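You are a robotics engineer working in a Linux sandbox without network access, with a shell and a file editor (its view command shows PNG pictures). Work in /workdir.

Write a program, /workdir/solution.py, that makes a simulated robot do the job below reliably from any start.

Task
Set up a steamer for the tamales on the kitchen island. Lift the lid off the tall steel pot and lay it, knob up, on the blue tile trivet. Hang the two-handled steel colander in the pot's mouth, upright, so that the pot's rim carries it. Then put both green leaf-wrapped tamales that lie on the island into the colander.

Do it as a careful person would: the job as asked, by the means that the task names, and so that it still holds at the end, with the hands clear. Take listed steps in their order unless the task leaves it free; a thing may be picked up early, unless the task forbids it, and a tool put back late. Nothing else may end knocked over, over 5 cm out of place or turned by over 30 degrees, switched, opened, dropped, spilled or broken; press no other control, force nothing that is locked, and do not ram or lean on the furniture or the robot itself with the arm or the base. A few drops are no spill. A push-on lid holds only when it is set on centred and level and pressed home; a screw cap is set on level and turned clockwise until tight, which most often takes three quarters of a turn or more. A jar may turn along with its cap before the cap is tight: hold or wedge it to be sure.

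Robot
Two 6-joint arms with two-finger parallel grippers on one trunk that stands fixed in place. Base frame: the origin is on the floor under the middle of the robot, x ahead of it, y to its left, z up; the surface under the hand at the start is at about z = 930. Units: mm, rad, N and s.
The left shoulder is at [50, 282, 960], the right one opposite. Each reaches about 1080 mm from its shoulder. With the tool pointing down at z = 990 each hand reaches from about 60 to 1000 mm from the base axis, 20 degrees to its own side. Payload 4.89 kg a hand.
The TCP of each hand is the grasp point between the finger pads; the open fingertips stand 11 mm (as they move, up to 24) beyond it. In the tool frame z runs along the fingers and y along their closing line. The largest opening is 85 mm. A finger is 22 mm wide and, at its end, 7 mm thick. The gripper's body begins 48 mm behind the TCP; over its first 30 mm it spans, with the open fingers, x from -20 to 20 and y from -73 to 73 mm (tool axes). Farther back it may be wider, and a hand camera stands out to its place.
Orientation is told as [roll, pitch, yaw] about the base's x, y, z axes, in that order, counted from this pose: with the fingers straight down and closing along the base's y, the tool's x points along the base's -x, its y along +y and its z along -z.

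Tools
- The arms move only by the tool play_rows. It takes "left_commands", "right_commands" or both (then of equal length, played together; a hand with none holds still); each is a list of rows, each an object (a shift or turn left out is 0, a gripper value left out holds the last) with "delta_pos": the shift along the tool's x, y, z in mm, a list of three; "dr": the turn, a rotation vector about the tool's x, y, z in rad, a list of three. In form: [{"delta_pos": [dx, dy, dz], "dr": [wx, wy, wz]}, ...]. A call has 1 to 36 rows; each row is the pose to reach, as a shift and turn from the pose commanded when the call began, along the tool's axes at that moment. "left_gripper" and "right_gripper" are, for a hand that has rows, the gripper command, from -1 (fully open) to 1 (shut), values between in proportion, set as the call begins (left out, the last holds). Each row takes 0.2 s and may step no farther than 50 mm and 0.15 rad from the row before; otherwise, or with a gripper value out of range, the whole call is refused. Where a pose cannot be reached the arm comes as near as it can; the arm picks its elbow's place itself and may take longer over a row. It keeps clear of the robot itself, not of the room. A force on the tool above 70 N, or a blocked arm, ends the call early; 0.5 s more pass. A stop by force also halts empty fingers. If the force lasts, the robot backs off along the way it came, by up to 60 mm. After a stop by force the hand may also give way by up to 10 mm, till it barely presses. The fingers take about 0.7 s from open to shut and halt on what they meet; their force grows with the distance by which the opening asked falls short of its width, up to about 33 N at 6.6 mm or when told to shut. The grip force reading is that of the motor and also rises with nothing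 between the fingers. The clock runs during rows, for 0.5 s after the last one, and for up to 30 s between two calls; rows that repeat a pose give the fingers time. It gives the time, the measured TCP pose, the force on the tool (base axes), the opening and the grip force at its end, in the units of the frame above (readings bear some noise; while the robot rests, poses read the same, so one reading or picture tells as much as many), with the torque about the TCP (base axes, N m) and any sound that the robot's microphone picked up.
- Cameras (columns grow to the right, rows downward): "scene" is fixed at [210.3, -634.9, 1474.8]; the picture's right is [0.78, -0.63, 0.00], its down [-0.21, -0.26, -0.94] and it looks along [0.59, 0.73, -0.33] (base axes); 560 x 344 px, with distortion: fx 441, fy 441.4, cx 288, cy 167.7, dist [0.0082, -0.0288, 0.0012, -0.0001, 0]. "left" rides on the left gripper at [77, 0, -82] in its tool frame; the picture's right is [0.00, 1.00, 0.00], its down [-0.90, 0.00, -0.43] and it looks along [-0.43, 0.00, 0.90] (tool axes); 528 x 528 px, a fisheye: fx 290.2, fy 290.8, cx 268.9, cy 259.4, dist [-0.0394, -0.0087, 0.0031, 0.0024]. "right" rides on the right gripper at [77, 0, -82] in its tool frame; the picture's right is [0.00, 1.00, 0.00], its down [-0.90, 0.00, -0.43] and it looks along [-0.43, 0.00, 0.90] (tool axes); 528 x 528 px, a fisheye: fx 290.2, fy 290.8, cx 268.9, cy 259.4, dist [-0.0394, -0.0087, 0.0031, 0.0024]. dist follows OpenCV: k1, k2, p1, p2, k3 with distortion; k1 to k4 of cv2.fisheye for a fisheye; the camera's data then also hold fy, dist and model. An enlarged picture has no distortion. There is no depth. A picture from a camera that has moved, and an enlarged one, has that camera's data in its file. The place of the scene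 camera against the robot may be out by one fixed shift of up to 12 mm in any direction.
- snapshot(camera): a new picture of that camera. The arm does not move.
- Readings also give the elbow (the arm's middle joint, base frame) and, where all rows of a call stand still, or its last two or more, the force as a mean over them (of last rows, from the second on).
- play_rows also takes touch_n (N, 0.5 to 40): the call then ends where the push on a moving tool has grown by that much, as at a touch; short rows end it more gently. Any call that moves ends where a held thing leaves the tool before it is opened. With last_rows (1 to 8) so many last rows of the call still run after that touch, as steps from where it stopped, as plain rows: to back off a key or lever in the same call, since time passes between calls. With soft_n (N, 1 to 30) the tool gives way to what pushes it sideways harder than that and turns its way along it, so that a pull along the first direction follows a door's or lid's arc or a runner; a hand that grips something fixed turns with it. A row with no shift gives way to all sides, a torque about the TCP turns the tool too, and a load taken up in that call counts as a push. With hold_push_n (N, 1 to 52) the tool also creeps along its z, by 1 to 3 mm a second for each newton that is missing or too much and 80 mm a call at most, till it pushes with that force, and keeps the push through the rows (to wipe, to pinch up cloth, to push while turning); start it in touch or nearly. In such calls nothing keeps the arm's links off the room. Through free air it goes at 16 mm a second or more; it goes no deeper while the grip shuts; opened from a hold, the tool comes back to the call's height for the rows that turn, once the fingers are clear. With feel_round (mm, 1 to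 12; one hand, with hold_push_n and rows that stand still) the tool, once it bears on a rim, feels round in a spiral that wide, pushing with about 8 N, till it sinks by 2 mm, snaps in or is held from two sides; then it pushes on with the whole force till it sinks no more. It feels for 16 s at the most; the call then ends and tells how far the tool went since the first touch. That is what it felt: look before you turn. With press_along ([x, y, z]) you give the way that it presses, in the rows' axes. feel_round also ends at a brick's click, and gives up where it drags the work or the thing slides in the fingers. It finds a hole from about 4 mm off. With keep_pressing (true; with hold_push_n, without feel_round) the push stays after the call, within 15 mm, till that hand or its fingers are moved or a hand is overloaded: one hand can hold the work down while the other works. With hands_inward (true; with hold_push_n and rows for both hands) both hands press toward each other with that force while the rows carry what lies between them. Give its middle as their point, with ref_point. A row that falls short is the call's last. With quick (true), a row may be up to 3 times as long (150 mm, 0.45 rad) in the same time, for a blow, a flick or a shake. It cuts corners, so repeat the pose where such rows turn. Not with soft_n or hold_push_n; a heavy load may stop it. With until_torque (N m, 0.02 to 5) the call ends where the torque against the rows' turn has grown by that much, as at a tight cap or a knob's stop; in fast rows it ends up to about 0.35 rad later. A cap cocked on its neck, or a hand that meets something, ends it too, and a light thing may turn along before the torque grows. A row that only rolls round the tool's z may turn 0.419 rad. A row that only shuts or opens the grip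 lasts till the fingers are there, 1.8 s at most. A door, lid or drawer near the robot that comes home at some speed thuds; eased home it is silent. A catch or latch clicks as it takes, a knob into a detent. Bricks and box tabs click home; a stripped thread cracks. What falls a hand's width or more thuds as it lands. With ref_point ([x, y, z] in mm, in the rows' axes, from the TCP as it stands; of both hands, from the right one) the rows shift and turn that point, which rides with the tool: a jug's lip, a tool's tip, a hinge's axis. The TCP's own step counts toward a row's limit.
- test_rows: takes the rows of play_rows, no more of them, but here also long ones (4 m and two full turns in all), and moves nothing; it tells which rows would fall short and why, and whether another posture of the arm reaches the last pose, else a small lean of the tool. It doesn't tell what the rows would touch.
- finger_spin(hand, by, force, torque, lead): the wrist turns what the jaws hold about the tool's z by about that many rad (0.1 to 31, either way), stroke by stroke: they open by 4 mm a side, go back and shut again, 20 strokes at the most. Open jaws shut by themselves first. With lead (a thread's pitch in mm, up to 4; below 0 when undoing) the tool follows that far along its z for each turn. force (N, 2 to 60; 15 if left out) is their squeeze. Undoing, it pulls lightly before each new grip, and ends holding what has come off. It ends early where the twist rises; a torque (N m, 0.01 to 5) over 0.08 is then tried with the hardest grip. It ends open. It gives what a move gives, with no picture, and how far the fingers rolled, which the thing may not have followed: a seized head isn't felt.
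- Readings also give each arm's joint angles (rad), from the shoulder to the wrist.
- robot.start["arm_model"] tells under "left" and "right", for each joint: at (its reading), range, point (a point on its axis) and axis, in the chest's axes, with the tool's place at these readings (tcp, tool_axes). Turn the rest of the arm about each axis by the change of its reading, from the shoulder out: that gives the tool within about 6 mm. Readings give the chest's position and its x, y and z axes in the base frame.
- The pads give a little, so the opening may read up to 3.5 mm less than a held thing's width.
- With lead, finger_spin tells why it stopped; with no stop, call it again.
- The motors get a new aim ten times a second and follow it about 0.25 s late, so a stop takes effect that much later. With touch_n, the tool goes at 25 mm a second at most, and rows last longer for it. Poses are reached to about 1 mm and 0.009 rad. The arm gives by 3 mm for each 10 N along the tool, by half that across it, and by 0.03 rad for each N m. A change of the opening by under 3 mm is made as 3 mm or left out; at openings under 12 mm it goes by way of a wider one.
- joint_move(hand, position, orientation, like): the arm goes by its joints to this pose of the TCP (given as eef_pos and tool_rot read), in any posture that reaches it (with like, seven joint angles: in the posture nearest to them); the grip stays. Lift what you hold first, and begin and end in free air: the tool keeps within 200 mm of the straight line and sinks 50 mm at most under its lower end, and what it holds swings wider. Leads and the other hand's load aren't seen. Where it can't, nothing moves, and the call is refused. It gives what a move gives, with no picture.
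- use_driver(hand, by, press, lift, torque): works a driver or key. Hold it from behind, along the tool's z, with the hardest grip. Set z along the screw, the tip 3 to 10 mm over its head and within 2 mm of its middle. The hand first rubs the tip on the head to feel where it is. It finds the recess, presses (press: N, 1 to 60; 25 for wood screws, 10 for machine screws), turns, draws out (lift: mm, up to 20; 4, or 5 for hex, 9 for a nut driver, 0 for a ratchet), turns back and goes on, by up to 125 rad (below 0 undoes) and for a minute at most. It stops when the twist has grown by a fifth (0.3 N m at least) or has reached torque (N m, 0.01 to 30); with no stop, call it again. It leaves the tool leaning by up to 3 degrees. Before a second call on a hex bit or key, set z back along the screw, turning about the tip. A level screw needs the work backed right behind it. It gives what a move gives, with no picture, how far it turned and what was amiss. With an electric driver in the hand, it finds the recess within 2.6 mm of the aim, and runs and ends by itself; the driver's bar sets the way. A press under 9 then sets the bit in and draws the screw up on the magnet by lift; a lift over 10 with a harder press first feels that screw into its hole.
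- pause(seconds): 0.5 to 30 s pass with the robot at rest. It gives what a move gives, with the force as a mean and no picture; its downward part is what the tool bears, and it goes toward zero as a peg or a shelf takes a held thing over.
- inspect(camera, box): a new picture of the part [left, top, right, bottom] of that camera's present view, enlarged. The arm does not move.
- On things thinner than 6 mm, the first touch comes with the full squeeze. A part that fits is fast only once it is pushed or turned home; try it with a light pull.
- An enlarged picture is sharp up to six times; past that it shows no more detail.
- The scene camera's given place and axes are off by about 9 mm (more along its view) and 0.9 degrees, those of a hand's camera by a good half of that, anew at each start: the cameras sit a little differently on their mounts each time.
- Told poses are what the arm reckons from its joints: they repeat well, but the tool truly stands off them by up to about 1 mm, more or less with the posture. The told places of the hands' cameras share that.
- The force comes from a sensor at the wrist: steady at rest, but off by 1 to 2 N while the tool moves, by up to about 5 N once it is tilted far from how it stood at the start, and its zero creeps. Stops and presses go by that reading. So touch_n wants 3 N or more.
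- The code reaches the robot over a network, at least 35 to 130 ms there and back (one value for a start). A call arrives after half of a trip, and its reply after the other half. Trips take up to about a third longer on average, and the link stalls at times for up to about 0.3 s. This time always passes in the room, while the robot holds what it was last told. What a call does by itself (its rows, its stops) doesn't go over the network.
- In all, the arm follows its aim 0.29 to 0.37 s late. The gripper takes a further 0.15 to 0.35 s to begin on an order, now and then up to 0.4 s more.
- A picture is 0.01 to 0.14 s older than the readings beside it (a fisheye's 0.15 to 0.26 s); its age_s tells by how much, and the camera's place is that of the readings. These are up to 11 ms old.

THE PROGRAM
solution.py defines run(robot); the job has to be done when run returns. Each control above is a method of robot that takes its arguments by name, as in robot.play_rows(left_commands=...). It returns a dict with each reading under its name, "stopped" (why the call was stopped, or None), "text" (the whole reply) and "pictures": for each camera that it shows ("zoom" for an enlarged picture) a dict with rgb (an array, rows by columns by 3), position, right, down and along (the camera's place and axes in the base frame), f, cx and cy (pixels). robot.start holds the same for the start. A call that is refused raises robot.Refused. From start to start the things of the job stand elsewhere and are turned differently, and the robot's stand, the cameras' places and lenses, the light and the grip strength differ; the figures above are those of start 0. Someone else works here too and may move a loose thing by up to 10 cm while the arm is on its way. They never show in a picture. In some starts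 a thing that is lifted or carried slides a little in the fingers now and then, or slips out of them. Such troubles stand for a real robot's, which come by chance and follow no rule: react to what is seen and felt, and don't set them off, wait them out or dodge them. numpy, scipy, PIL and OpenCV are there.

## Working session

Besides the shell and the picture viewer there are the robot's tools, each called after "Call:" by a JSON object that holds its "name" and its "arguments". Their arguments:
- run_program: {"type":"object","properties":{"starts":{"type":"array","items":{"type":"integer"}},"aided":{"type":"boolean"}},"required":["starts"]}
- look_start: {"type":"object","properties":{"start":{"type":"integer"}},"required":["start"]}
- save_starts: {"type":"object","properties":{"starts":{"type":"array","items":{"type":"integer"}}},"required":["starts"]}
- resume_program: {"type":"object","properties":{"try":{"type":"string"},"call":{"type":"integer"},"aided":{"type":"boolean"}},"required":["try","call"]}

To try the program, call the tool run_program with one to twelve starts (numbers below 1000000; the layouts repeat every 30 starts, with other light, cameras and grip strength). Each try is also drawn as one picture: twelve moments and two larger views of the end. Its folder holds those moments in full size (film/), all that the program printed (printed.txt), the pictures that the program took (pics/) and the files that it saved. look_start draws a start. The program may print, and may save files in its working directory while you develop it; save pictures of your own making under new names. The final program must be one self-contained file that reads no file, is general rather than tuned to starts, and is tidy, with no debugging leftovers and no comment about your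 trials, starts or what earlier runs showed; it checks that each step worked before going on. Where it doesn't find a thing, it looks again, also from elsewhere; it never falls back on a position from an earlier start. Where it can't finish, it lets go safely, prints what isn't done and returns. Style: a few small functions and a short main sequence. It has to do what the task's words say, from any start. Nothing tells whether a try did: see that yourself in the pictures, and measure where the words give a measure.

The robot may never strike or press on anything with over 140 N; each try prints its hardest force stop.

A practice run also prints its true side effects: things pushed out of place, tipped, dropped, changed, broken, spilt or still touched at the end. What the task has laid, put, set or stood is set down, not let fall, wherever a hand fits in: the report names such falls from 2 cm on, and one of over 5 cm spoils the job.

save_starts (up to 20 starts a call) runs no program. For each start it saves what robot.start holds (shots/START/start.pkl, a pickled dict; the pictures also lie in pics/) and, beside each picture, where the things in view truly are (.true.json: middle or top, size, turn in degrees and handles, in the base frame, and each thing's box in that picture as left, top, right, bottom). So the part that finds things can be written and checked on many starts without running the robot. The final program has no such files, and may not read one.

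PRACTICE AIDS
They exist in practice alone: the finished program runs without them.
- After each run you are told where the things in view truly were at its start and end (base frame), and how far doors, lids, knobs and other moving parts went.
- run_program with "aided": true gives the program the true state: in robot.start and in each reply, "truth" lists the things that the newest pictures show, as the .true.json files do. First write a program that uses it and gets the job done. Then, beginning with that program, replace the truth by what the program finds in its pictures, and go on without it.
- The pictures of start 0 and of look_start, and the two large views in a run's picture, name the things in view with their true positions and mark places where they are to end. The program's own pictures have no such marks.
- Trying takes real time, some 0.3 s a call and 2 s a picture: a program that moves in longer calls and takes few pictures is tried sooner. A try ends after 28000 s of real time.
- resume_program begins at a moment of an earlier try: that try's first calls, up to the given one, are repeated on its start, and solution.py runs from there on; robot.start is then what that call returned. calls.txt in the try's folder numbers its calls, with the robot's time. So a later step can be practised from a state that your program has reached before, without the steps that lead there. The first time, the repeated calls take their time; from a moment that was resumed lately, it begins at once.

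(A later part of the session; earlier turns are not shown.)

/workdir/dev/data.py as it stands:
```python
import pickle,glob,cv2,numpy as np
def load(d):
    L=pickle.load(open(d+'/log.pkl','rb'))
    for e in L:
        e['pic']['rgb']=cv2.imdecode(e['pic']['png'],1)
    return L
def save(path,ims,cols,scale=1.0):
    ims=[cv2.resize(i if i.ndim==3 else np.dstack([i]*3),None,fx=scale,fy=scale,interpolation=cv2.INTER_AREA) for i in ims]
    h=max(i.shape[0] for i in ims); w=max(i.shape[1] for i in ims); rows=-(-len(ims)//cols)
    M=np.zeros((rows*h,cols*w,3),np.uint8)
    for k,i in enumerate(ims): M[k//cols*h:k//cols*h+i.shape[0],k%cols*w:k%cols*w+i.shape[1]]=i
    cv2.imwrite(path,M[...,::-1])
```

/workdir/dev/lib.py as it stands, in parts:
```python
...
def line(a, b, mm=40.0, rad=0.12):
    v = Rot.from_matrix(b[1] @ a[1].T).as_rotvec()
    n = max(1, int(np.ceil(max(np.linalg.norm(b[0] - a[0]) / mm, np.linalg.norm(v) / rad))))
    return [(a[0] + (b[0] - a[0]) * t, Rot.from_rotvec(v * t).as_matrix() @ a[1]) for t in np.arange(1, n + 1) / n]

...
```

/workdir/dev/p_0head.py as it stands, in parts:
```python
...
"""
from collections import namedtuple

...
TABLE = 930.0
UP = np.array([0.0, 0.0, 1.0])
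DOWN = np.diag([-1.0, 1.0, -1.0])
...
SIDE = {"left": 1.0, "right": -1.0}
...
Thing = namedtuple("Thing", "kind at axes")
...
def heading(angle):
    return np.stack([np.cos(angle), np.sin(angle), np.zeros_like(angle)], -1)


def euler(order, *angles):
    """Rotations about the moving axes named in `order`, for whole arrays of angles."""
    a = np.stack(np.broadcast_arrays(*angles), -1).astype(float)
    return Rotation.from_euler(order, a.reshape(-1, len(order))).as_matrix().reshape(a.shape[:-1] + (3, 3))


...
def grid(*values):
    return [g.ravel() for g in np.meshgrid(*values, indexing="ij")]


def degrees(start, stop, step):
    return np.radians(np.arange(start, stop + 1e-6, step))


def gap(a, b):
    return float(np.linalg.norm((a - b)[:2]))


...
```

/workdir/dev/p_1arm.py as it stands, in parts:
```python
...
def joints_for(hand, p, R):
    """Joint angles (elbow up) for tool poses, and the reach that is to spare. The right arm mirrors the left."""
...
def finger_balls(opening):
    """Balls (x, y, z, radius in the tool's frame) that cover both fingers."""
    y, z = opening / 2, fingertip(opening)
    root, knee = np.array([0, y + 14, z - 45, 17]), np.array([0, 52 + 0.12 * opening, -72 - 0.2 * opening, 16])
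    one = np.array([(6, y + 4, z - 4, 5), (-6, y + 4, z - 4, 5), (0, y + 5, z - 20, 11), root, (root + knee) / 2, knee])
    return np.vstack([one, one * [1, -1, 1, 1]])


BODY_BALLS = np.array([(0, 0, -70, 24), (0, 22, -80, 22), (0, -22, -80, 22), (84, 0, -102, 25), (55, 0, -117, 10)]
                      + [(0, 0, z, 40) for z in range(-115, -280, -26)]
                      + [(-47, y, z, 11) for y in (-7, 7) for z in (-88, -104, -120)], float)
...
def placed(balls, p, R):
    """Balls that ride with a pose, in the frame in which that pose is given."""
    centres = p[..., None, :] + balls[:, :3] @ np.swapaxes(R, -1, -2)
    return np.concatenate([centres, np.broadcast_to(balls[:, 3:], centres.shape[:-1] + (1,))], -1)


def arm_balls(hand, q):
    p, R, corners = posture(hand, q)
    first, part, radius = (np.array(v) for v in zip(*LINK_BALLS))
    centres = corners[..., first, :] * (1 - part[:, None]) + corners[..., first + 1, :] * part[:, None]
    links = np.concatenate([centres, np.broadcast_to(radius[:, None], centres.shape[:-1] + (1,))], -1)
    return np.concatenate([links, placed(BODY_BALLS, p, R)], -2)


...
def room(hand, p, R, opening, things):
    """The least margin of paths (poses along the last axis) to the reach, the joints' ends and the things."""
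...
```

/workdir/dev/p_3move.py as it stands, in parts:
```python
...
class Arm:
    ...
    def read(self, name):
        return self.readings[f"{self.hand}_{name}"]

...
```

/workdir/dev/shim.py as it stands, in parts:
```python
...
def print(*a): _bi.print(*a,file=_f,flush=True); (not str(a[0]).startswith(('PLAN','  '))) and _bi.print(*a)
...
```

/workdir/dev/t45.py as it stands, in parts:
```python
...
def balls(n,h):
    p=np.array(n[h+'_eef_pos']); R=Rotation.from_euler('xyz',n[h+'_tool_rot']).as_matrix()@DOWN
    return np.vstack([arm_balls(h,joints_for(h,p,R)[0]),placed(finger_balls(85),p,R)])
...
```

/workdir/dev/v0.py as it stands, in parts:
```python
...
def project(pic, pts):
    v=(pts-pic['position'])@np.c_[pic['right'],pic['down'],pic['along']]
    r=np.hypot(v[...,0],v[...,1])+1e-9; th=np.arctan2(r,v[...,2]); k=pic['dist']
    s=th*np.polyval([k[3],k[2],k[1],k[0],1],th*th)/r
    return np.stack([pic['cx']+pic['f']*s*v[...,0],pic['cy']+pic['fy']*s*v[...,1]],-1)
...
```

View /workdir/pics/a.png

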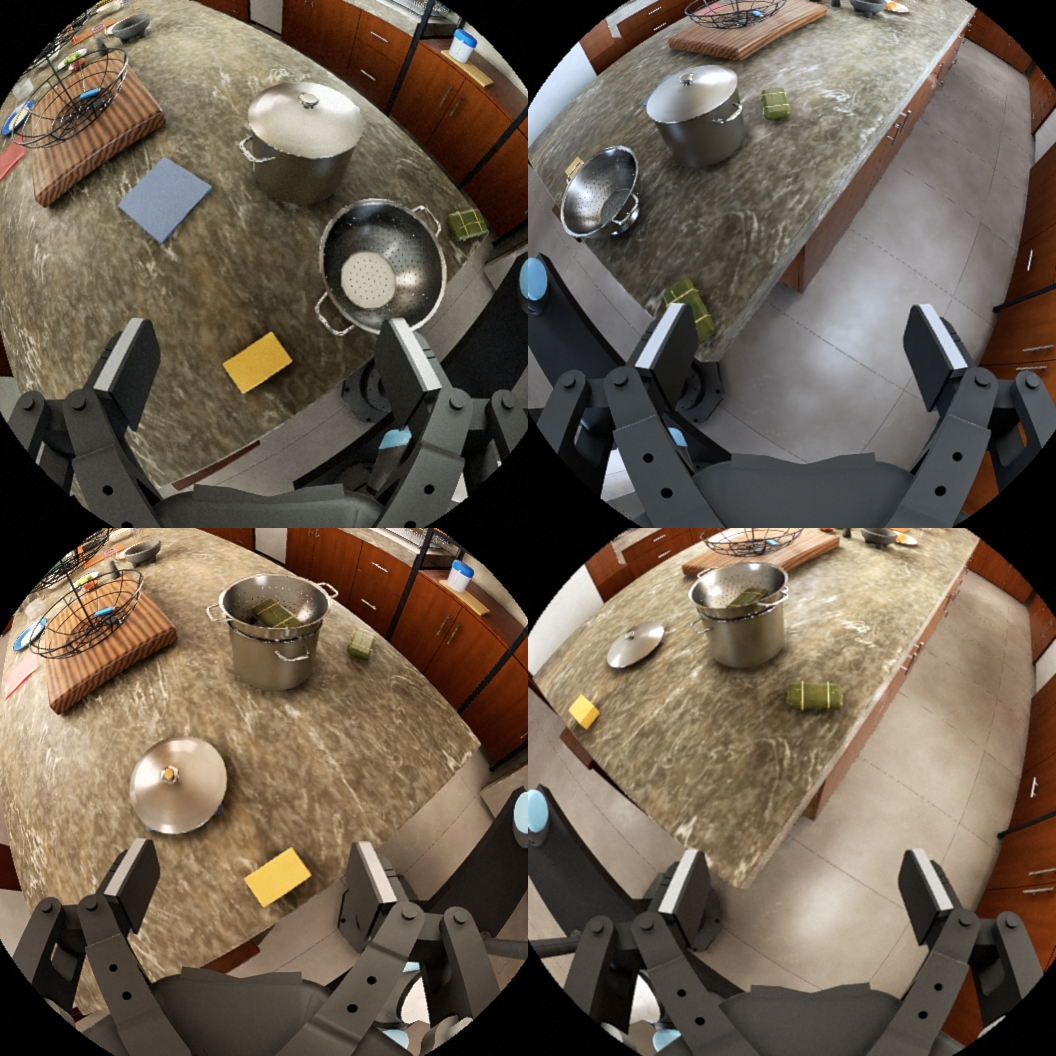

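```bash
cd /workdir && cat > dev/p_4see.py <<'E'
# ---------------------------------------------------------------- pictures

class View:
    """A hand camera's picture. `error` says how the camera truly sits: a shift and a turn in its own axes."""

    def __init__(self, picture, error=np.zeros(6)):
        self.picture = picture
        axes = np.c_[picture["right"], picture["down"], picture["along"]]
        self.at = picture["position"] + axes @ error[:3]
        self.axes = axes @ Rotation.from_rotvec(error[3:]).as_matrix()
        self.lens = np.array([[picture["f"], 0, picture["cx"]], [0, picture["fy"], picture["cy"]], [0, 0, 1]])

    def pixels(self, points):
        v = ((points - self.at) @ self.axes).astype(np.float32)
        off = np.hypot(v[..., :1], v[..., 1:2]) + 1e-6
        angle = np.arctan2(off, v[..., 2:])
        bent = angle * np.polyval(np.r_[self.picture["dist"][::-1], 1].astype(np.float32), angle ** 2)
        return (v[..., :2] * (bent / off) * np.diag(self.lens)[:2] + self.lens[:2, 2]).astype(np.float32)

    def on_table(self, pixels):
        rays = cv2.fisheye.undistortPoints(pixels[:, None].astype(float), self.lens, self.picture["dist"])[:, 0]
        rays = np.c_[rays, np.ones(len(rays))] @ self.axes.T
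        return self.at + rays * (TABLE - self.at[2]) / rays[:, 2:]


def calibrate(pictures):
    """How a hand's camera truly sits, from the grain of the island's top in pictures from several poses."""
    views = [View(picture) for picture in pictures]
    x, y = np.meshgrid(np.arange(380, 1100, 1.5), np.arange(-400, 700, 1.5))
    top = np.dstack([x, y, np.full(x.shape, TABLE)])
    sheets = []
    for view in views:
        grey = np.log(cv2.remap(view.picture["rgb"].mean(-1) + 10, view.pixels(top), None, cv2.INTER_LINEAR, borderValue=10))
        grain = cv2.GaussianBlur(grey, None, 1.5) - cv2.GaussianBlur(grey, None, 8)
        sheets.append(np.clip(grain, -0.2, 0.2).astype(np.float32))
    pairs = []
    for a, b in combinations(range(len(views)), 2):
        places = []
        for row, col in zip(*grid(np.arange(40, x.shape[0] - 40, 24), np.arange(40, x.shape[1] - 40, 24))):
            match = cv2.matchTemplate(sheets[b][row - 40:row + 41, col - 40:col + 41],
                                      sheets[a][row - 20:row + 21, col - 20:col + 21], cv2.TM_CCOEFF_NORMED)
            _, likeness, _, (u, v) = cv2.minMaxLoc(match)
            if 0.6 < likeness < 1 and 0 < min(u, v) and max(u, v) < 40:
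                places.append((top[row, col], top[row + v - 20, col + u - 20]))
        if places:
            pairs.append((a, b, *(views[k].pixels(p) for k, p in zip((a, b), np.swapaxes(places, 0, 1)))))
    usual = np.repeat([3.0, 0.005], 3)

    def misfit(error):
        views = [View(picture, error * usual) for picture in pictures]
        return np.concatenate([error] + [(views[a].on_table(u) - views[b].on_table(v)).ravel() for a, b, u, v in pairs])

    error = least_squares(misfit, np.zeros(6), loss="soft_l1").x
    res=least_squares(misfit, error, loss="cauchy")
    DEBUG.update(n=[len(p[2]) for p in pairs],med=np.median(np.abs(res.fun.reshape(-1,3)[:,:2])))
    return usual * res.x


E
sed -i 's/^from collections import namedtuple/from collections import Counter, namedtuple\nfrom itertools import combinations/' dev/p_0head.py
cat > dev/vh.py <<'E'
import sys,time,os; sys.path.insert(0,'dev')
from data import *
DEBUG={}
exec(''.join(open('dev/'+f).read() for f in ['p_0head.py','p_1arm.py','p_2plan.py','p_4see.py']))
np.set_printoptions(precision=2,suppress=True,linewidth=200)
RUNS=sorted(glob.glob('runs/008_start*')+glob.glob('runs/009_start1?')+glob.glob('runs/011_start4?'))
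def truth(e):
    W={};n=0
    for t in e['truth']:
        k={'stock pot':('pot',86),'stock pot lid':('lid',21),'colander':('colander',62.5),'tile trivet':('trivet',4),'leaf-wrapped tamal':('tamal',0),'block of cheese':('block',0)}.get(t['name'])
        if not k: continue
        name=k[0]
        if name=='tamal': name+=str(n); n+=1
        W[name]=Thing(k[0],np.array(t['centre'],float)+k[1]*UP,euler('Z',np.radians(t.get('yaw',0))))
    return W
def tool(e,h): return np.array(e['now'][h+'_eef_pos']),Rotation.from_euler('xyz',e['now'][h+'_tool_rot']).as_matrix()@DOWN
E
cat > dev/v2.py <<'E'
exec(open('dev/vh.py').read())
CAL={};ims=[]
for d in RUNS:
    L=load(d); s=d[5:]
    for h in SIDE:
        P=[next(e['pic'] for e in L if e['cam']==h and e['tag']==t) for t in('start','cal','survey')]
        t0=time.time(); err=CAL[d,h]=calibrate(P); s+=f" | {err[:3]} {np.degrees(err[3:])} {DEBUG['n']} {DEBUG['med']:.2f}"
    print(s)
    for e in L:
        if e['tag']=='close tamal':
            p=tool(e,e['cam'])[0]; t=min((t for t in truth(e).values() if t.kind=='tamal'),key=lambda t:gap(t.at,p))
            u,v=np.meshgrid(np.arange(-100,100.),np.arange(60,-60.,-1))
            im=cv2.remap(e['pic']['rgb'],View(e['pic'],CAL[d,e['cam']]).pixels(t.at+14*UP+u[...,None]*t.axes[:,0]+v[...,None]*t.axes[:,1]),None,1)
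            cv2.rectangle(im,(35,25),(165,95),(255,0,0),1)
            for x in(70,100,130): cv2.line(im,(x,0),(x,20),(0,255,255),1)
            ims.append(im); break
print(time.time()-t0); pickle.dump(CAL,open('dev/cal.pkl','wb')); save('pics/a.png',ims[:20],5)
E
python3 dev/v2.py
```

```text
008_start0 | [ 3.22 -1.69 -0.67] [-0.59 -0.34 -0.03] [198, 221, 324] 0.99 | [-0.33  2.38 -8.01] [-0.11 -0.54 -0.1 ] [177, 213, 232] 0.68
008_start1 | [ 2.82  4.64 -3.34] [0.23 0.32 0.17] [157, 182, 295] 0.85 | [ 4.35 -1.59 13.19] [-0.33  0.22  0.08] [230, 178, 328] 1.20
008_start2 | [-1.62  1.43 -1.29] [ 0.07  0.66 -0.15] [173, 191, 294] 0.84 | [1.07 3.21 6.6 ] [ 0.16 -0.51  0.52] [205, 212, 280] 0.89
008_start3 | [-1.25 -0.45 -0.5 ] [-0.22  0.05  0.28] [182, 201, 314] 1.13 | [ 2.34  4.25 -5.86] [0.14 0.35 0.01] [150, 212, 248] 0.63
008_start4 | [ 6.93 -1.4  -1.86] [-0.1   0.28 -0.2 ] [180, 226, 284] 0.91 | [5.25 0.55 3.32] [ 0.07 -0.22 -0.16] [205, 253, 258] 0.96
008_start5 | [-1.25  2.05  2.23] [-0.09  0.19  0.65] [189, 204, 317] 0.69 | [-0.47 -0.29 -3.18] [-0.02 -0.16  0.06] [186, 202, 243] 1.62
008_start6 | [-1.5   0.52 -3.18] [-0.64 -0.45  0.33] [228, 180, 281] 1.07 | [10.04  7.25 -3.96] [-0.24 -0.2   0.48] [157, 140, 184] 1.52
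008_start7 | [ 0.47 -0.23 13.11] [-0.56  0.45 -0.03] [135, 158, 278] 1.32 | [ 1.73  6.67 -0.79] [-0.07 -0.25  0.26] [156, 210, 278] 1.31
008_start8 | [-2.36  4.22 -4.16] [-0.24  0.22 -1.09] [149, 182, 297] 0.97 | [ 2.7   6.14 -5.57] [-0.07 -0.49  0.41] [138, 191, 244] 1.13
008_start9 | [ 7.89 -0.44 -3.01] [ 0.23  0.45 -0.35] [149, 149, 285] 0.71 | [-3.21 -5.    2.72] [-0.46 -0.07  0.04] [184, 233, 258] 1.03
009_start10 | [4.44 0.38 4.25] [ 0.02 -0.15  0.07] [184, 219, 276] 0.67 | [ 5.87 -2.09  1.31] [-0.08  0.02 -0.41] [197, 243, 293] 1.10
009_start11 | [ 3.82 -2.88 -3.57] [-0.48  0.49 -0.08] [198, 229, 303] 0.82 | [ 0.1  -5.56  1.94] [-0.2  -0.32 -0.22] [173, 236, 299] 1.18
009_start12 | [-0.28  5.53  2.99] [-0.52 -0.13 -0.14] [168, 154, 269] 1.65 | [-2.24 -3.12 13.07] [ 0.14 -0.24  0.7 ] [242, 266, 270] 1.20
009_start13 | [-0.32 -1.23  8.61] [ 0.17 -0.24  0.16] [126, 140, 299] 1.38 | [-2.04 -5.5   1.87] [-0.15  0.23  0.35] [213, 232, 292] 0.94
009_start14 | [-0.87  1.91 -8.79] [0.04 0.08 0.39] [160, 188, 306] 0.73 | [ 3.11 -0.05  3.74] [ 0.24  0.51 -0.57] [215, 229, 300] 0.92
009_start15 | [ 1.99 -4.64  2.96] [ 0.13 -0.23  0.26] [205, 238, 300] 0.70 | [ 5.24 -1.6  -4.23] [ 0.54 -0.12 -0.56] [193, 199, 278] 0.79
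009_start16 | [ 3.35  6.75 -7.11] [-0.04 -0.22 -0.6 ] [148, 180, 271] 0.81 | [ 0.16 -4.42 -9.15] [-0.33  0.54  0.26] [194, 192, 261] 0.77
009_start17 | [3.42 2.84 5.78] [-0.12 -0.03 -0.48] [166, 193, 316] 1.23 | [-1.87 -2.    1.85] [0.37 0.39 0.36] [198, 263, 274] 0.86
009_start18 | [ -1.59   3.14 -12.22] [ 0.32  0.14 -0.62] [154, 166, 302] 0.86 | [-5.46 -1.18  3.81] [ 0.06  0.22 -0.02] [199, 210, 275] 0.64
011_start42 | [-4.05 -6.63 10.27] [-0.45  0.06 -0.75] [188, 221, 326] 1.30 | [ 2.34 -1.09 -1.69] [ 0.39  0.69 -0.42] [198, 223, 265] 0.67
011_start45 | [-0.01  0.45 -0.09] [-0.54 -0.05 -0.5 ] [182, 210, 306] 0.81 | [-2.5   3.89  2.47] [ 0.15  0.1  -0.44] [170, 238, 256] 0.65
0.8315112590789795
```

View /workdir/pics/a.png

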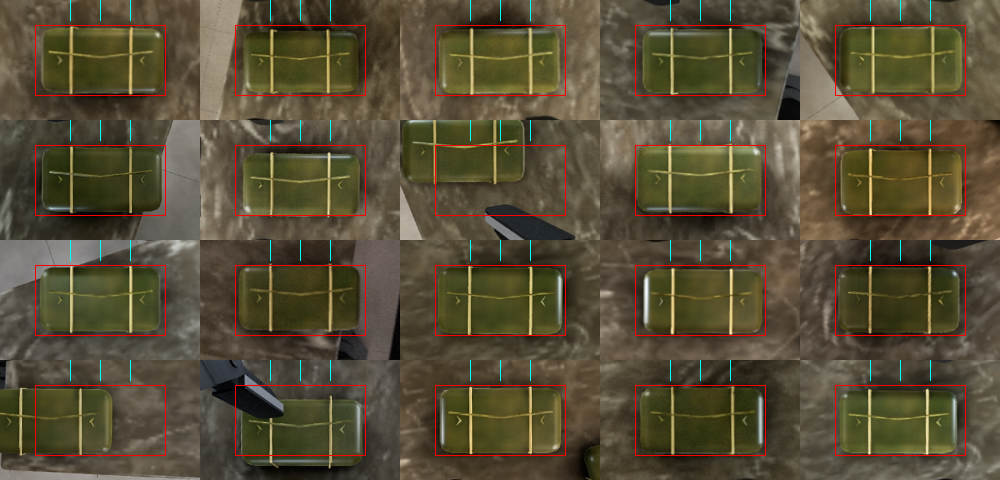

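```bash
cd /workdir && python3 - <<'E'
p=open('dev/p_4see.py').read()
p=p.replace('error=np.zeros(6)','error=np.zeros(7)').replace('from_rotvec(error[3:])','from_rotvec(error[3:6])')
p=p.replace('''        self.lens = np.array([[picture["f"], 0, picture["cx"]], [0, picture["fy"], picture["cy"]], [0, 0, 1]])''','''        zoom = 1 + error[6]
        self.lens = np.array([[zoom * picture["f"], 0, picture["cx"]], [0, zoom * picture["fy"], picture["cy"]], [0, 0, 1]])''')
p=p.replace('np.repeat([3.0, 0.005], 3)','np.repeat([3.0, 0.005], [3, 4])').replace('misfit, np.zeros(6)','misfit, np.zeros(7)').replace('res.fun.reshape','res.fun[7:].reshape')
open('dev/p_4see.py','w').write(p)
E
sed -i 's/{np.degrees(err\[3:\])} {DEBUG\[.n.\]}/{np.degrees(err[3:6])} {err[6]*100:.1f}%/' dev/v2.py; python3 dev/v2.py | head -14
cat > dev/v3.py <<'E'
exec(open('dev/vh.py').read())
CAL=pickle.load(open('dev/cal.pkl','rb'))
sheet=np.zeros((400,1000,3),np.uint8); rng=np.random.default_rng(0)
for d in RUNS:
    for e in load(d):
        if e['tag'] not in('survey',) or e['n']>10: continue
        v=View(e['pic'],CAL[d,e['cam']]); W=truth(e); lg=np.log(cv2.GaussianBlur(e['pic']['rgb'].astype(np.float32),None,1)+8)
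        def S(P): return cv2.remap(lg,v.pixels(P[None]),None,1)[0]
        tab=np.c_[rng.uniform(450,1050,500),rng.uniform(-350,450,500),np.full(500,930)]
        m=np.median(S(tab),0); groups=[(tab,(120,120,120))]
        for t in W.values():
            if t.kind in('tamal','trivet','block'):
                hx,hy={'tamal':(50,25),'trivet':(75,75),'block':(20,20)}[t.kind]
                groups.append((t.at+np.c_[rng.uniform(-hx,hx,60),rng.uniform(-hy,hy,60),np.full(60,{'tamal':10,'trivet':0,'block':15}[t.kind])]@t.axes.T,{'tamal':(0,255,0),'trivet':(80,120,255),'block':(255,220,0)}[t.kind]))
        for P,c in groups:
            for r,g,b in S(P)-m:
                cv2.circle(sheet,(int(200+200*(g-b)),int(200-500*(g-r))),0,c); cv2.circle(sheet,(int(700+200*(g-b)),int(200-100*g)),0,c)
cv2.line(sheet,(200,0),(200,400),(255,0,0)); cv2.line(sheet,(0,200),(1000,200),(255,0,0)); cv2.line(sheet,(700,0),(700,400),(255,0,0))
save('pics/a.png',[sheet],1)
E
python3 dev/v3.py
```

```text
008_start0 | [ 3.18 -1.66 -1.67] [-0.58 -0.33 -0.05] 0.2% 1.00 | [  0.27   2.36 -10.6 ] [-0.13 -0.6  -0.  ] 0.5% 0.64
008_start1 | [ 2.7   4.68 -3.94] [0.23 0.34 0.15] 0.1% 0.83 | [ 6.11 -1.25  1.88] [-0.35  0.04  0.41] 1.9% 0.84
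008_start2 | [-1.74  1.43 -1.68] [ 0.07  0.67 -0.17] 0.1% 0.85 | [1.24 3.25 4.9 ] [ 0.15 -0.53  0.57] 0.3% 0.86
008_start3 | [-1.88 -0.26 -4.02] [-0.22  0.13  0.16] 0.7% 1.13 | [ 3.24  4.23 -9.2 ] [0.11 0.25 0.17] 0.6% 0.59
008_start4 | [ 6.63 -1.37 -4.03] [-0.11  0.32 -0.25] 0.4% 0.86 | [5.95 0.69 0.35] [ 0.06 -0.29 -0.03] 0.5% 0.94
008_start5 | [-1.58  2.01  0.41] [-0.11  0.23  0.6 ] 0.3% 0.68 | [-0.64 -0.31 -1.85] [-0.02 -0.14 -0.  ] -0.2% 1.62
008_start6 | [-1.44  0.53 -2.81] [-0.64 -0.46  0.33] -0.1% 1.06 | [ 10.62   6.74 -13.29] [-0.33 -0.29  0.66] 2.0% 1.43
008_start7 | [ 0.72 -0.35 14.35] [-0.57  0.43  0.01] -0.2% 1.32 | [ 1.47  6.68 -0.04] [-0.07 -0.22  0.23] -0.2% 1.30
008_start8 | [-2.94  3.99 -6.35] [-0.28  0.29 -1.17] 0.5% 0.96 | [ 2.43  6.29 -3.71] [-0.05 -0.46  0.36] -0.3% 1.13
008_start9 | [ 7.76 -0.42 -3.64] [ 0.22  0.46 -0.37] 0.1% 0.70 | [-1.78 -5.19 -2.61] [-0.53 -0.24  0.34] 1.1% 0.95
009_start10 | [ 3.75 -0.13  0.47] [-0.04 -0.06 -0.  ] 0.8% 0.62 | [ 6.82 -1.7  -6.  ] [-0.09 -0.08 -0.13] 1.1% 0.98
009_start11 | [ 4.81 -2.48  0.42] [-0.42  0.38  0.08] -0.9% 0.75 | [ 0.12 -5.61  3.43] [-0.2  -0.32 -0.26] -0.2% 1.19
009_start12 | [-0.15  5.48  3.69] [-0.52 -0.14 -0.11] -0.1% 1.65 | [ 1.15 -4.41  0.74] [-0.06 -0.59  1.05] 2.3% 1.08
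009_start13 | [-1.67 -0.85  4.12] [ 0.17 -0.1   0.02] 0.8% 1.32 | [-0.3  -6.13 -5.88] [-0.25  0.04  0.66] 1.4% 0.92
```

View /workdir/pics/a.png

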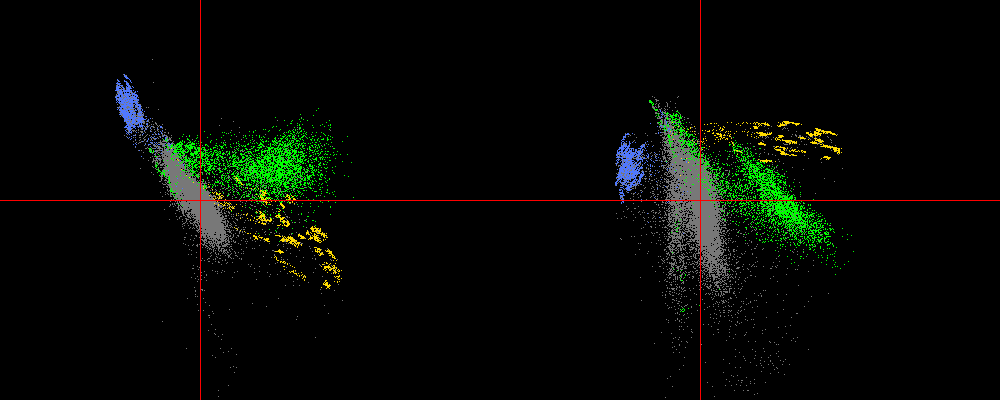

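```bash
cd /workdir && cat > dev/v4.py <<'E'
exec(open('dev/vh.py').read())
CAL=pickle.load(open('dev/cal.pkl','rb')); ims=[]
def ortho(e,d,at,axes,rings):
    u,v=np.meshgrid(np.arange(-170,170.),np.arange(170,-170.,-1))
    im=cv2.remap(e['pic']['rgb'],View(e['pic'],CAL[d,e['cam']]).pixels(at+u[...,None]*axes[:,0]+v[...,None]*axes[:,1]),None,1)
    for r in rings:
        for a in range(0,360,20): cv2.ellipse(im,(170,170),(r,r),0,a,a+6,(255,0,0))
    for x in (-150,-140,-130,130,140,150):
        for y in (-40,-20,0,20,40): im[170+y,170+x]=(0,255,255)
    return im
for d in RUNS[3:6]:
    L=load(d)
    e=next(e for e in L if e['tag']=='close colander'); t=truth(e)['colander']; ims.append(ortho(e,d,t.at,t.axes,(111,118)))
    e=next(e for e in L if e['tag']=='close lid'); t=truth(e)['lid']; ims.append(ortho(e,d,t.at-42*UP,t.axes,(110,)))
    e=[e for e in L if e['tag']=='survey'][2]; t=truth(e)['pot']; ims.append(ortho(e,d,t.at-27*UP,t.axes,(104,)))
save('pics/a.png',ims[:6],3)
E
python3 dev/v4.py
```

```text
(no output)
```

View /workdir/pics/a.png

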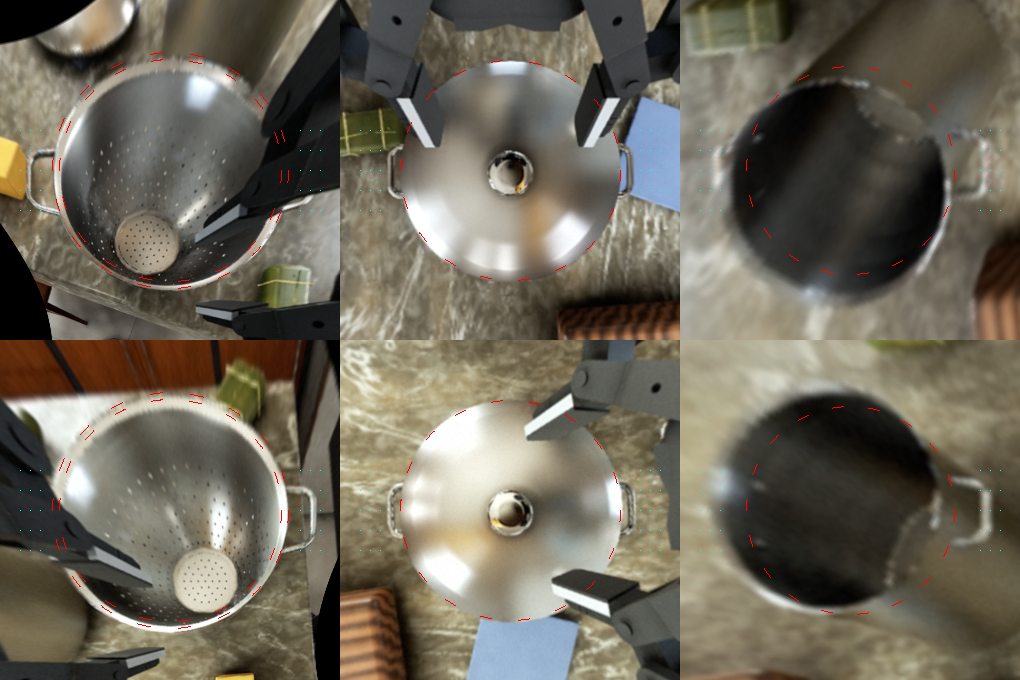

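```bash
cd /workdir && python3 - <<'E'
p=open('dev/p_4see.py').read()
p=p.replace('error=np.zeros(7)','error=np.zeros(6)').replace('from_rotvec(error[3:6])','from_rotvec(error[3:])')
p=p.replace('''        zoom = 1 + error[6]
        self.lens = np.array([[zoom * picture["f"], 0, picture["cx"]], [0, zoom * picture["fy"], picture["cy"]], [0, 0, 1]])''','''        self.lens = np.array([[picture["f"], 0, picture["cx"]], [0, picture["fy"], picture["cy"]], [0, 0, 1]])''')
p=p.replace('np.repeat([3.0, 0.005], [3, 4])','np.repeat([3.0, 0.005], 3)').replace('misfit, np.zeros(7)','misfit, np.zeros(6)').replace('res.fun[7:]','res.fun[6:]')
p+='''def read_off(sheet, pixels):
    flat = cv2.remap(sheet, pixels.reshape(len(pixels), -1, 2), None, cv2.INTER_LINEAR)
    return flat.reshape(pixels.shape[:-1] + sheet.shape[2:])


class Sight(View):
    """A view with maps of its edges and colours, blank where the given balls hide the room."""

    def __init__(self, picture, error, balls):
        super().__init__(picture, error)
        rgb = picture["rgb"]
        clear = np.zeros(rgb.shape[:2], np.float32)
        cv2.circle(clear, (round(picture["cx"]), round(picture["cy"])), round(1.04 * picture["f"]), 1, -1)
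        for ball, (u, v) in zip(balls, self.pixels(balls[:, :3])):
            ray = ball[:3] - self.at
            if ray @ self.axes[:, 2] > ball[3]:
                cv2.circle(clear, (round(u), round(v)), round(picture["f"] * np.arcsin(ball[3] / np.linalg.norm(ray))), 0, -1)
        light = np.log(cv2.GaussianBlur(rgb.astype(np.float32), None, 0.7) + 8)
        slope = (cv2.Sobel(light, -1, 1, 0) + 1j * cv2.Sobel(light, -1, 0, 1)) / 8
        doubled = (slope ** 2).mean(-1) / ((np.abs(slope) ** 2).mean(-1) + EDGE ** 2)
        top = self.pixels(ISLAND[None])
        r, g, b = np.moveaxis(light - np.median(read_off(light, top)[read_off(clear, top) > 0.5], 0), -1, 0)
        yellow = np.clip(6 * (r - b - 0.25), 0, 1) * np.clip(5 * (r - 0.3), 0, 1)
        green = np.clip(5 * (g - b + 1.7 * (g - r) - 0.12), 0, 1) * (1 - yellow)
        blue = np.clip(6 * (b - r - 0.34), 0, 1)
        self.maps = {"clear": clear, "edge": np.dstack([doubled.real, doubled.imag]) * clear[..., None]}
        self.maps.update({name: np.where(clear > 0, sheet, 0.3) for name, sheet in
                          {"yellow": yellow, "green": green, "blue": blue}.items()})


EDGE = 0.04
ISLAND = np.c_[np.transpose(grid(np.arange(400, 1100, 8.0), np.arange(-420, 600, 8.0))), np.full(88 * 128, TABLE)]

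'''
open('dev/p_4see.py','w').write(p)
E
sed -i 's/ {err\[6\]\*100:.1f}%//' dev/v2.py; python3 dev/v2.py >/dev/null
cat >> dev/vh.py <<'E'
CAL=pickle.load(open('dev/cal.pkl','rb'))
def sight(d,e):
    B=[]
    for h in SIDE:
        p,R=tool(e,h); B.append(placed(finger_balls(e['now'][h+'_width']),p,R))
        B.append(placed(BODY_BALLS[:3],p,R) if h==e['cam'] else arm_balls(h,joints_for(h,p,R)[0]))
    return Sight(e['pic'],CAL[d,e['cam']],np.vstack(B))
E
cat > dev/v5.py <<'E'
exec(open('dev/vh.py').read())
ims=[]
for d,tag,k in ((RUNS[9],'survey',7),(RUNS[3],'load colander',1)):
    e=[e for e in load(d) if e['tag']==tag][k]; s=sight(d,e); m=s.maps
    ims+=[(e['pic']['rgb']*(.4+.6*m['clear'][...,None])+(1-m['clear'][...,None])*[90,0,0]).astype(np.uint8),(np.dstack([m['yellow'],m['green'],m['blue']])*255).astype(np.uint8),(np.hypot(m['edge'][...,0],m['edge'][...,1])*255).astype(np.uint8)]
save('pics/a.png',ims,3,.7)
E
python3 dev/v5.py
```

```text
(no output)
```

View /workdir/pics/a.png

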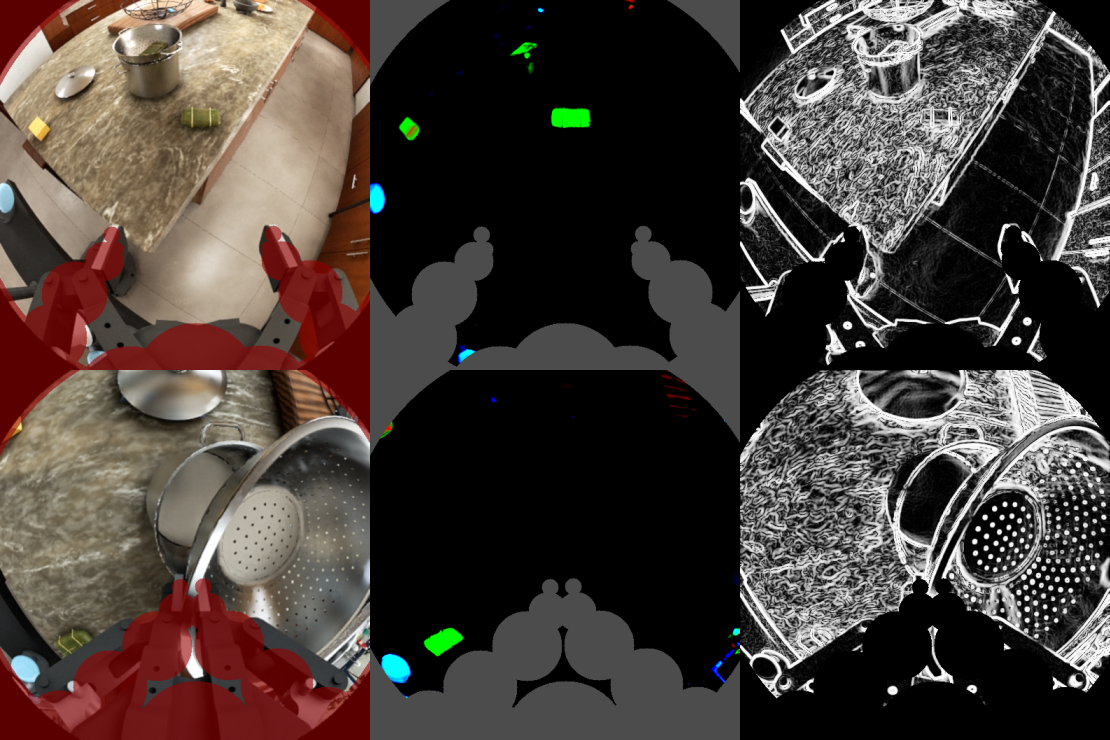

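```bash
cd /workdir && python3 - <<'E'
p=open('dev/p_4see.py').read()
a=p.index('        yellow = np.clip'); b=p.index('        self.maps = {')
p=p[:a]+'''        yellow = np.clip(5 * (g + 2 * (g - b) - 1.05), 0, 1) * np.clip(8 * (g - b - 0.15), 0, 1)
        green = np.clip(5 * np.minimum(g - b + 1.7 * (g - r) - 0.12, 2 * (g - b)), 0, 1) * (1 - yellow)
        blue = np.clip(6 * (b - r - 0.34), 0, 1)
'''+p[b:]
p=p.replace("picture[\"f\"] * np.arcsin","1.15 * picture[\"f\"] * np.arcsin").replace('EDGE = 0.04','EDGE = 0.08')
open('dev/p_4see.py','w').write(p)
E
cat > dev/v6.py <<'E'
exec(open('dev/vh.py').read())
a=np.linspace(0,2*np.pi,72,endpoint=False); acc={}
def scan(key,s,t,rs,zs):
    r,z=grid(rs,zs); P=t.at+r[:,None,None]*heading(a)+z[:,None,None]*UP
    px=s.pixels(P); T=np.roll(px,1,1)-np.roll(px,-1,1); T=T[...,0]+1j*T[...,1]; T=(T/np.abs(T))**2
    E=read_off(s.maps['edge'],px); v=-(E[...,0]*T.real+E[...,1]*T.imag).mean(1)
    acc.setdefault(key,[rs,zs,[]])[2].append(v.reshape(len(rs),len(zs)))
for d in RUNS:
    L=load(d); sv=[e for e in L if e['tag']=='survey']
    for e in [e for e in L if e['tag'] in('close lid','close colander')]+sv[:6]:
        s=sight(d,e); W=truth(e); c='close' if 'close' in e['tag'] else 'far'
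        if e['tag']!='close colander' and 'lid' in W:
            scan('lid '+c,s,W['lid'],np.arange(100,121.),np.arange(-54,-33.)); scan('knob '+c,s,W['lid'],np.arange(8,29.),np.arange(-10,11.))
        if e['tag']!='close lid' and 'colander' in W:
            scan('col '+c,s,W['colander'],np.arange(104,125.),np.arange(-16,5.)); scan('floor '+c,s,W['colander'],np.arange(40,61.),np.arange(-112,-91.))
        if any(e is x for x in sv[2:4]): scan('pot',s,W['pot'],np.arange(96,117.),np.arange(-14,7.))
ims=[]
for k,(rs,zs,v) in acc.items():
    m=np.mean(v,0); i,j=np.unravel_index(m.argmax(),m.shape); print(k,len(v),'r',rs[0],'z',zs[-1],'peak',rs[i],zs[j],m.max().round(2))
    im=cv2.applyColorMap(np.clip(m.T[::-1]/m.max()*255,0,255).astype(np.uint8),cv2.COLORMAP_TURBO)[...,::-1]; im=cv2.resize(im,None,fx=8,fy=8,interpolation=0).copy()
    cv2.putText(im,k,(2,12),0,.4,(255,255,255)); ims.append(np.pad(im,((2,2),(2,2),(0,0))))
save('pics/a.png',ims,5)
E
python3 dev/v6.py
```

```text
lid close 21 r 100.0 z -34.0 peak 112.0 -43.0 0.29
knob close 21 r 8.0 z 10.0 peak 18.0 -3.0 0.42
col close 22 r 104.0 z 4.0 peak 119.0 -1.0 0.38
floor close 22 r 40.0 z -92.0 peak 59.0 -104.0 0.5
lid far 126 r 100.0 z -34.0 peak 110.0 -43.0 0.57
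knob far 126 r 8.0 z 10.0 peak 9.0 4.0 0.2
col far 126 r 104.0 z 4.0 peak 112.0 -6.0 0.61
floor far 126 r 40.0 z -92.0 peak 57.0 -106.0 0.32
pot 42 r 96.0 z 6.0 peak 102.0 -6.0 0.67
```

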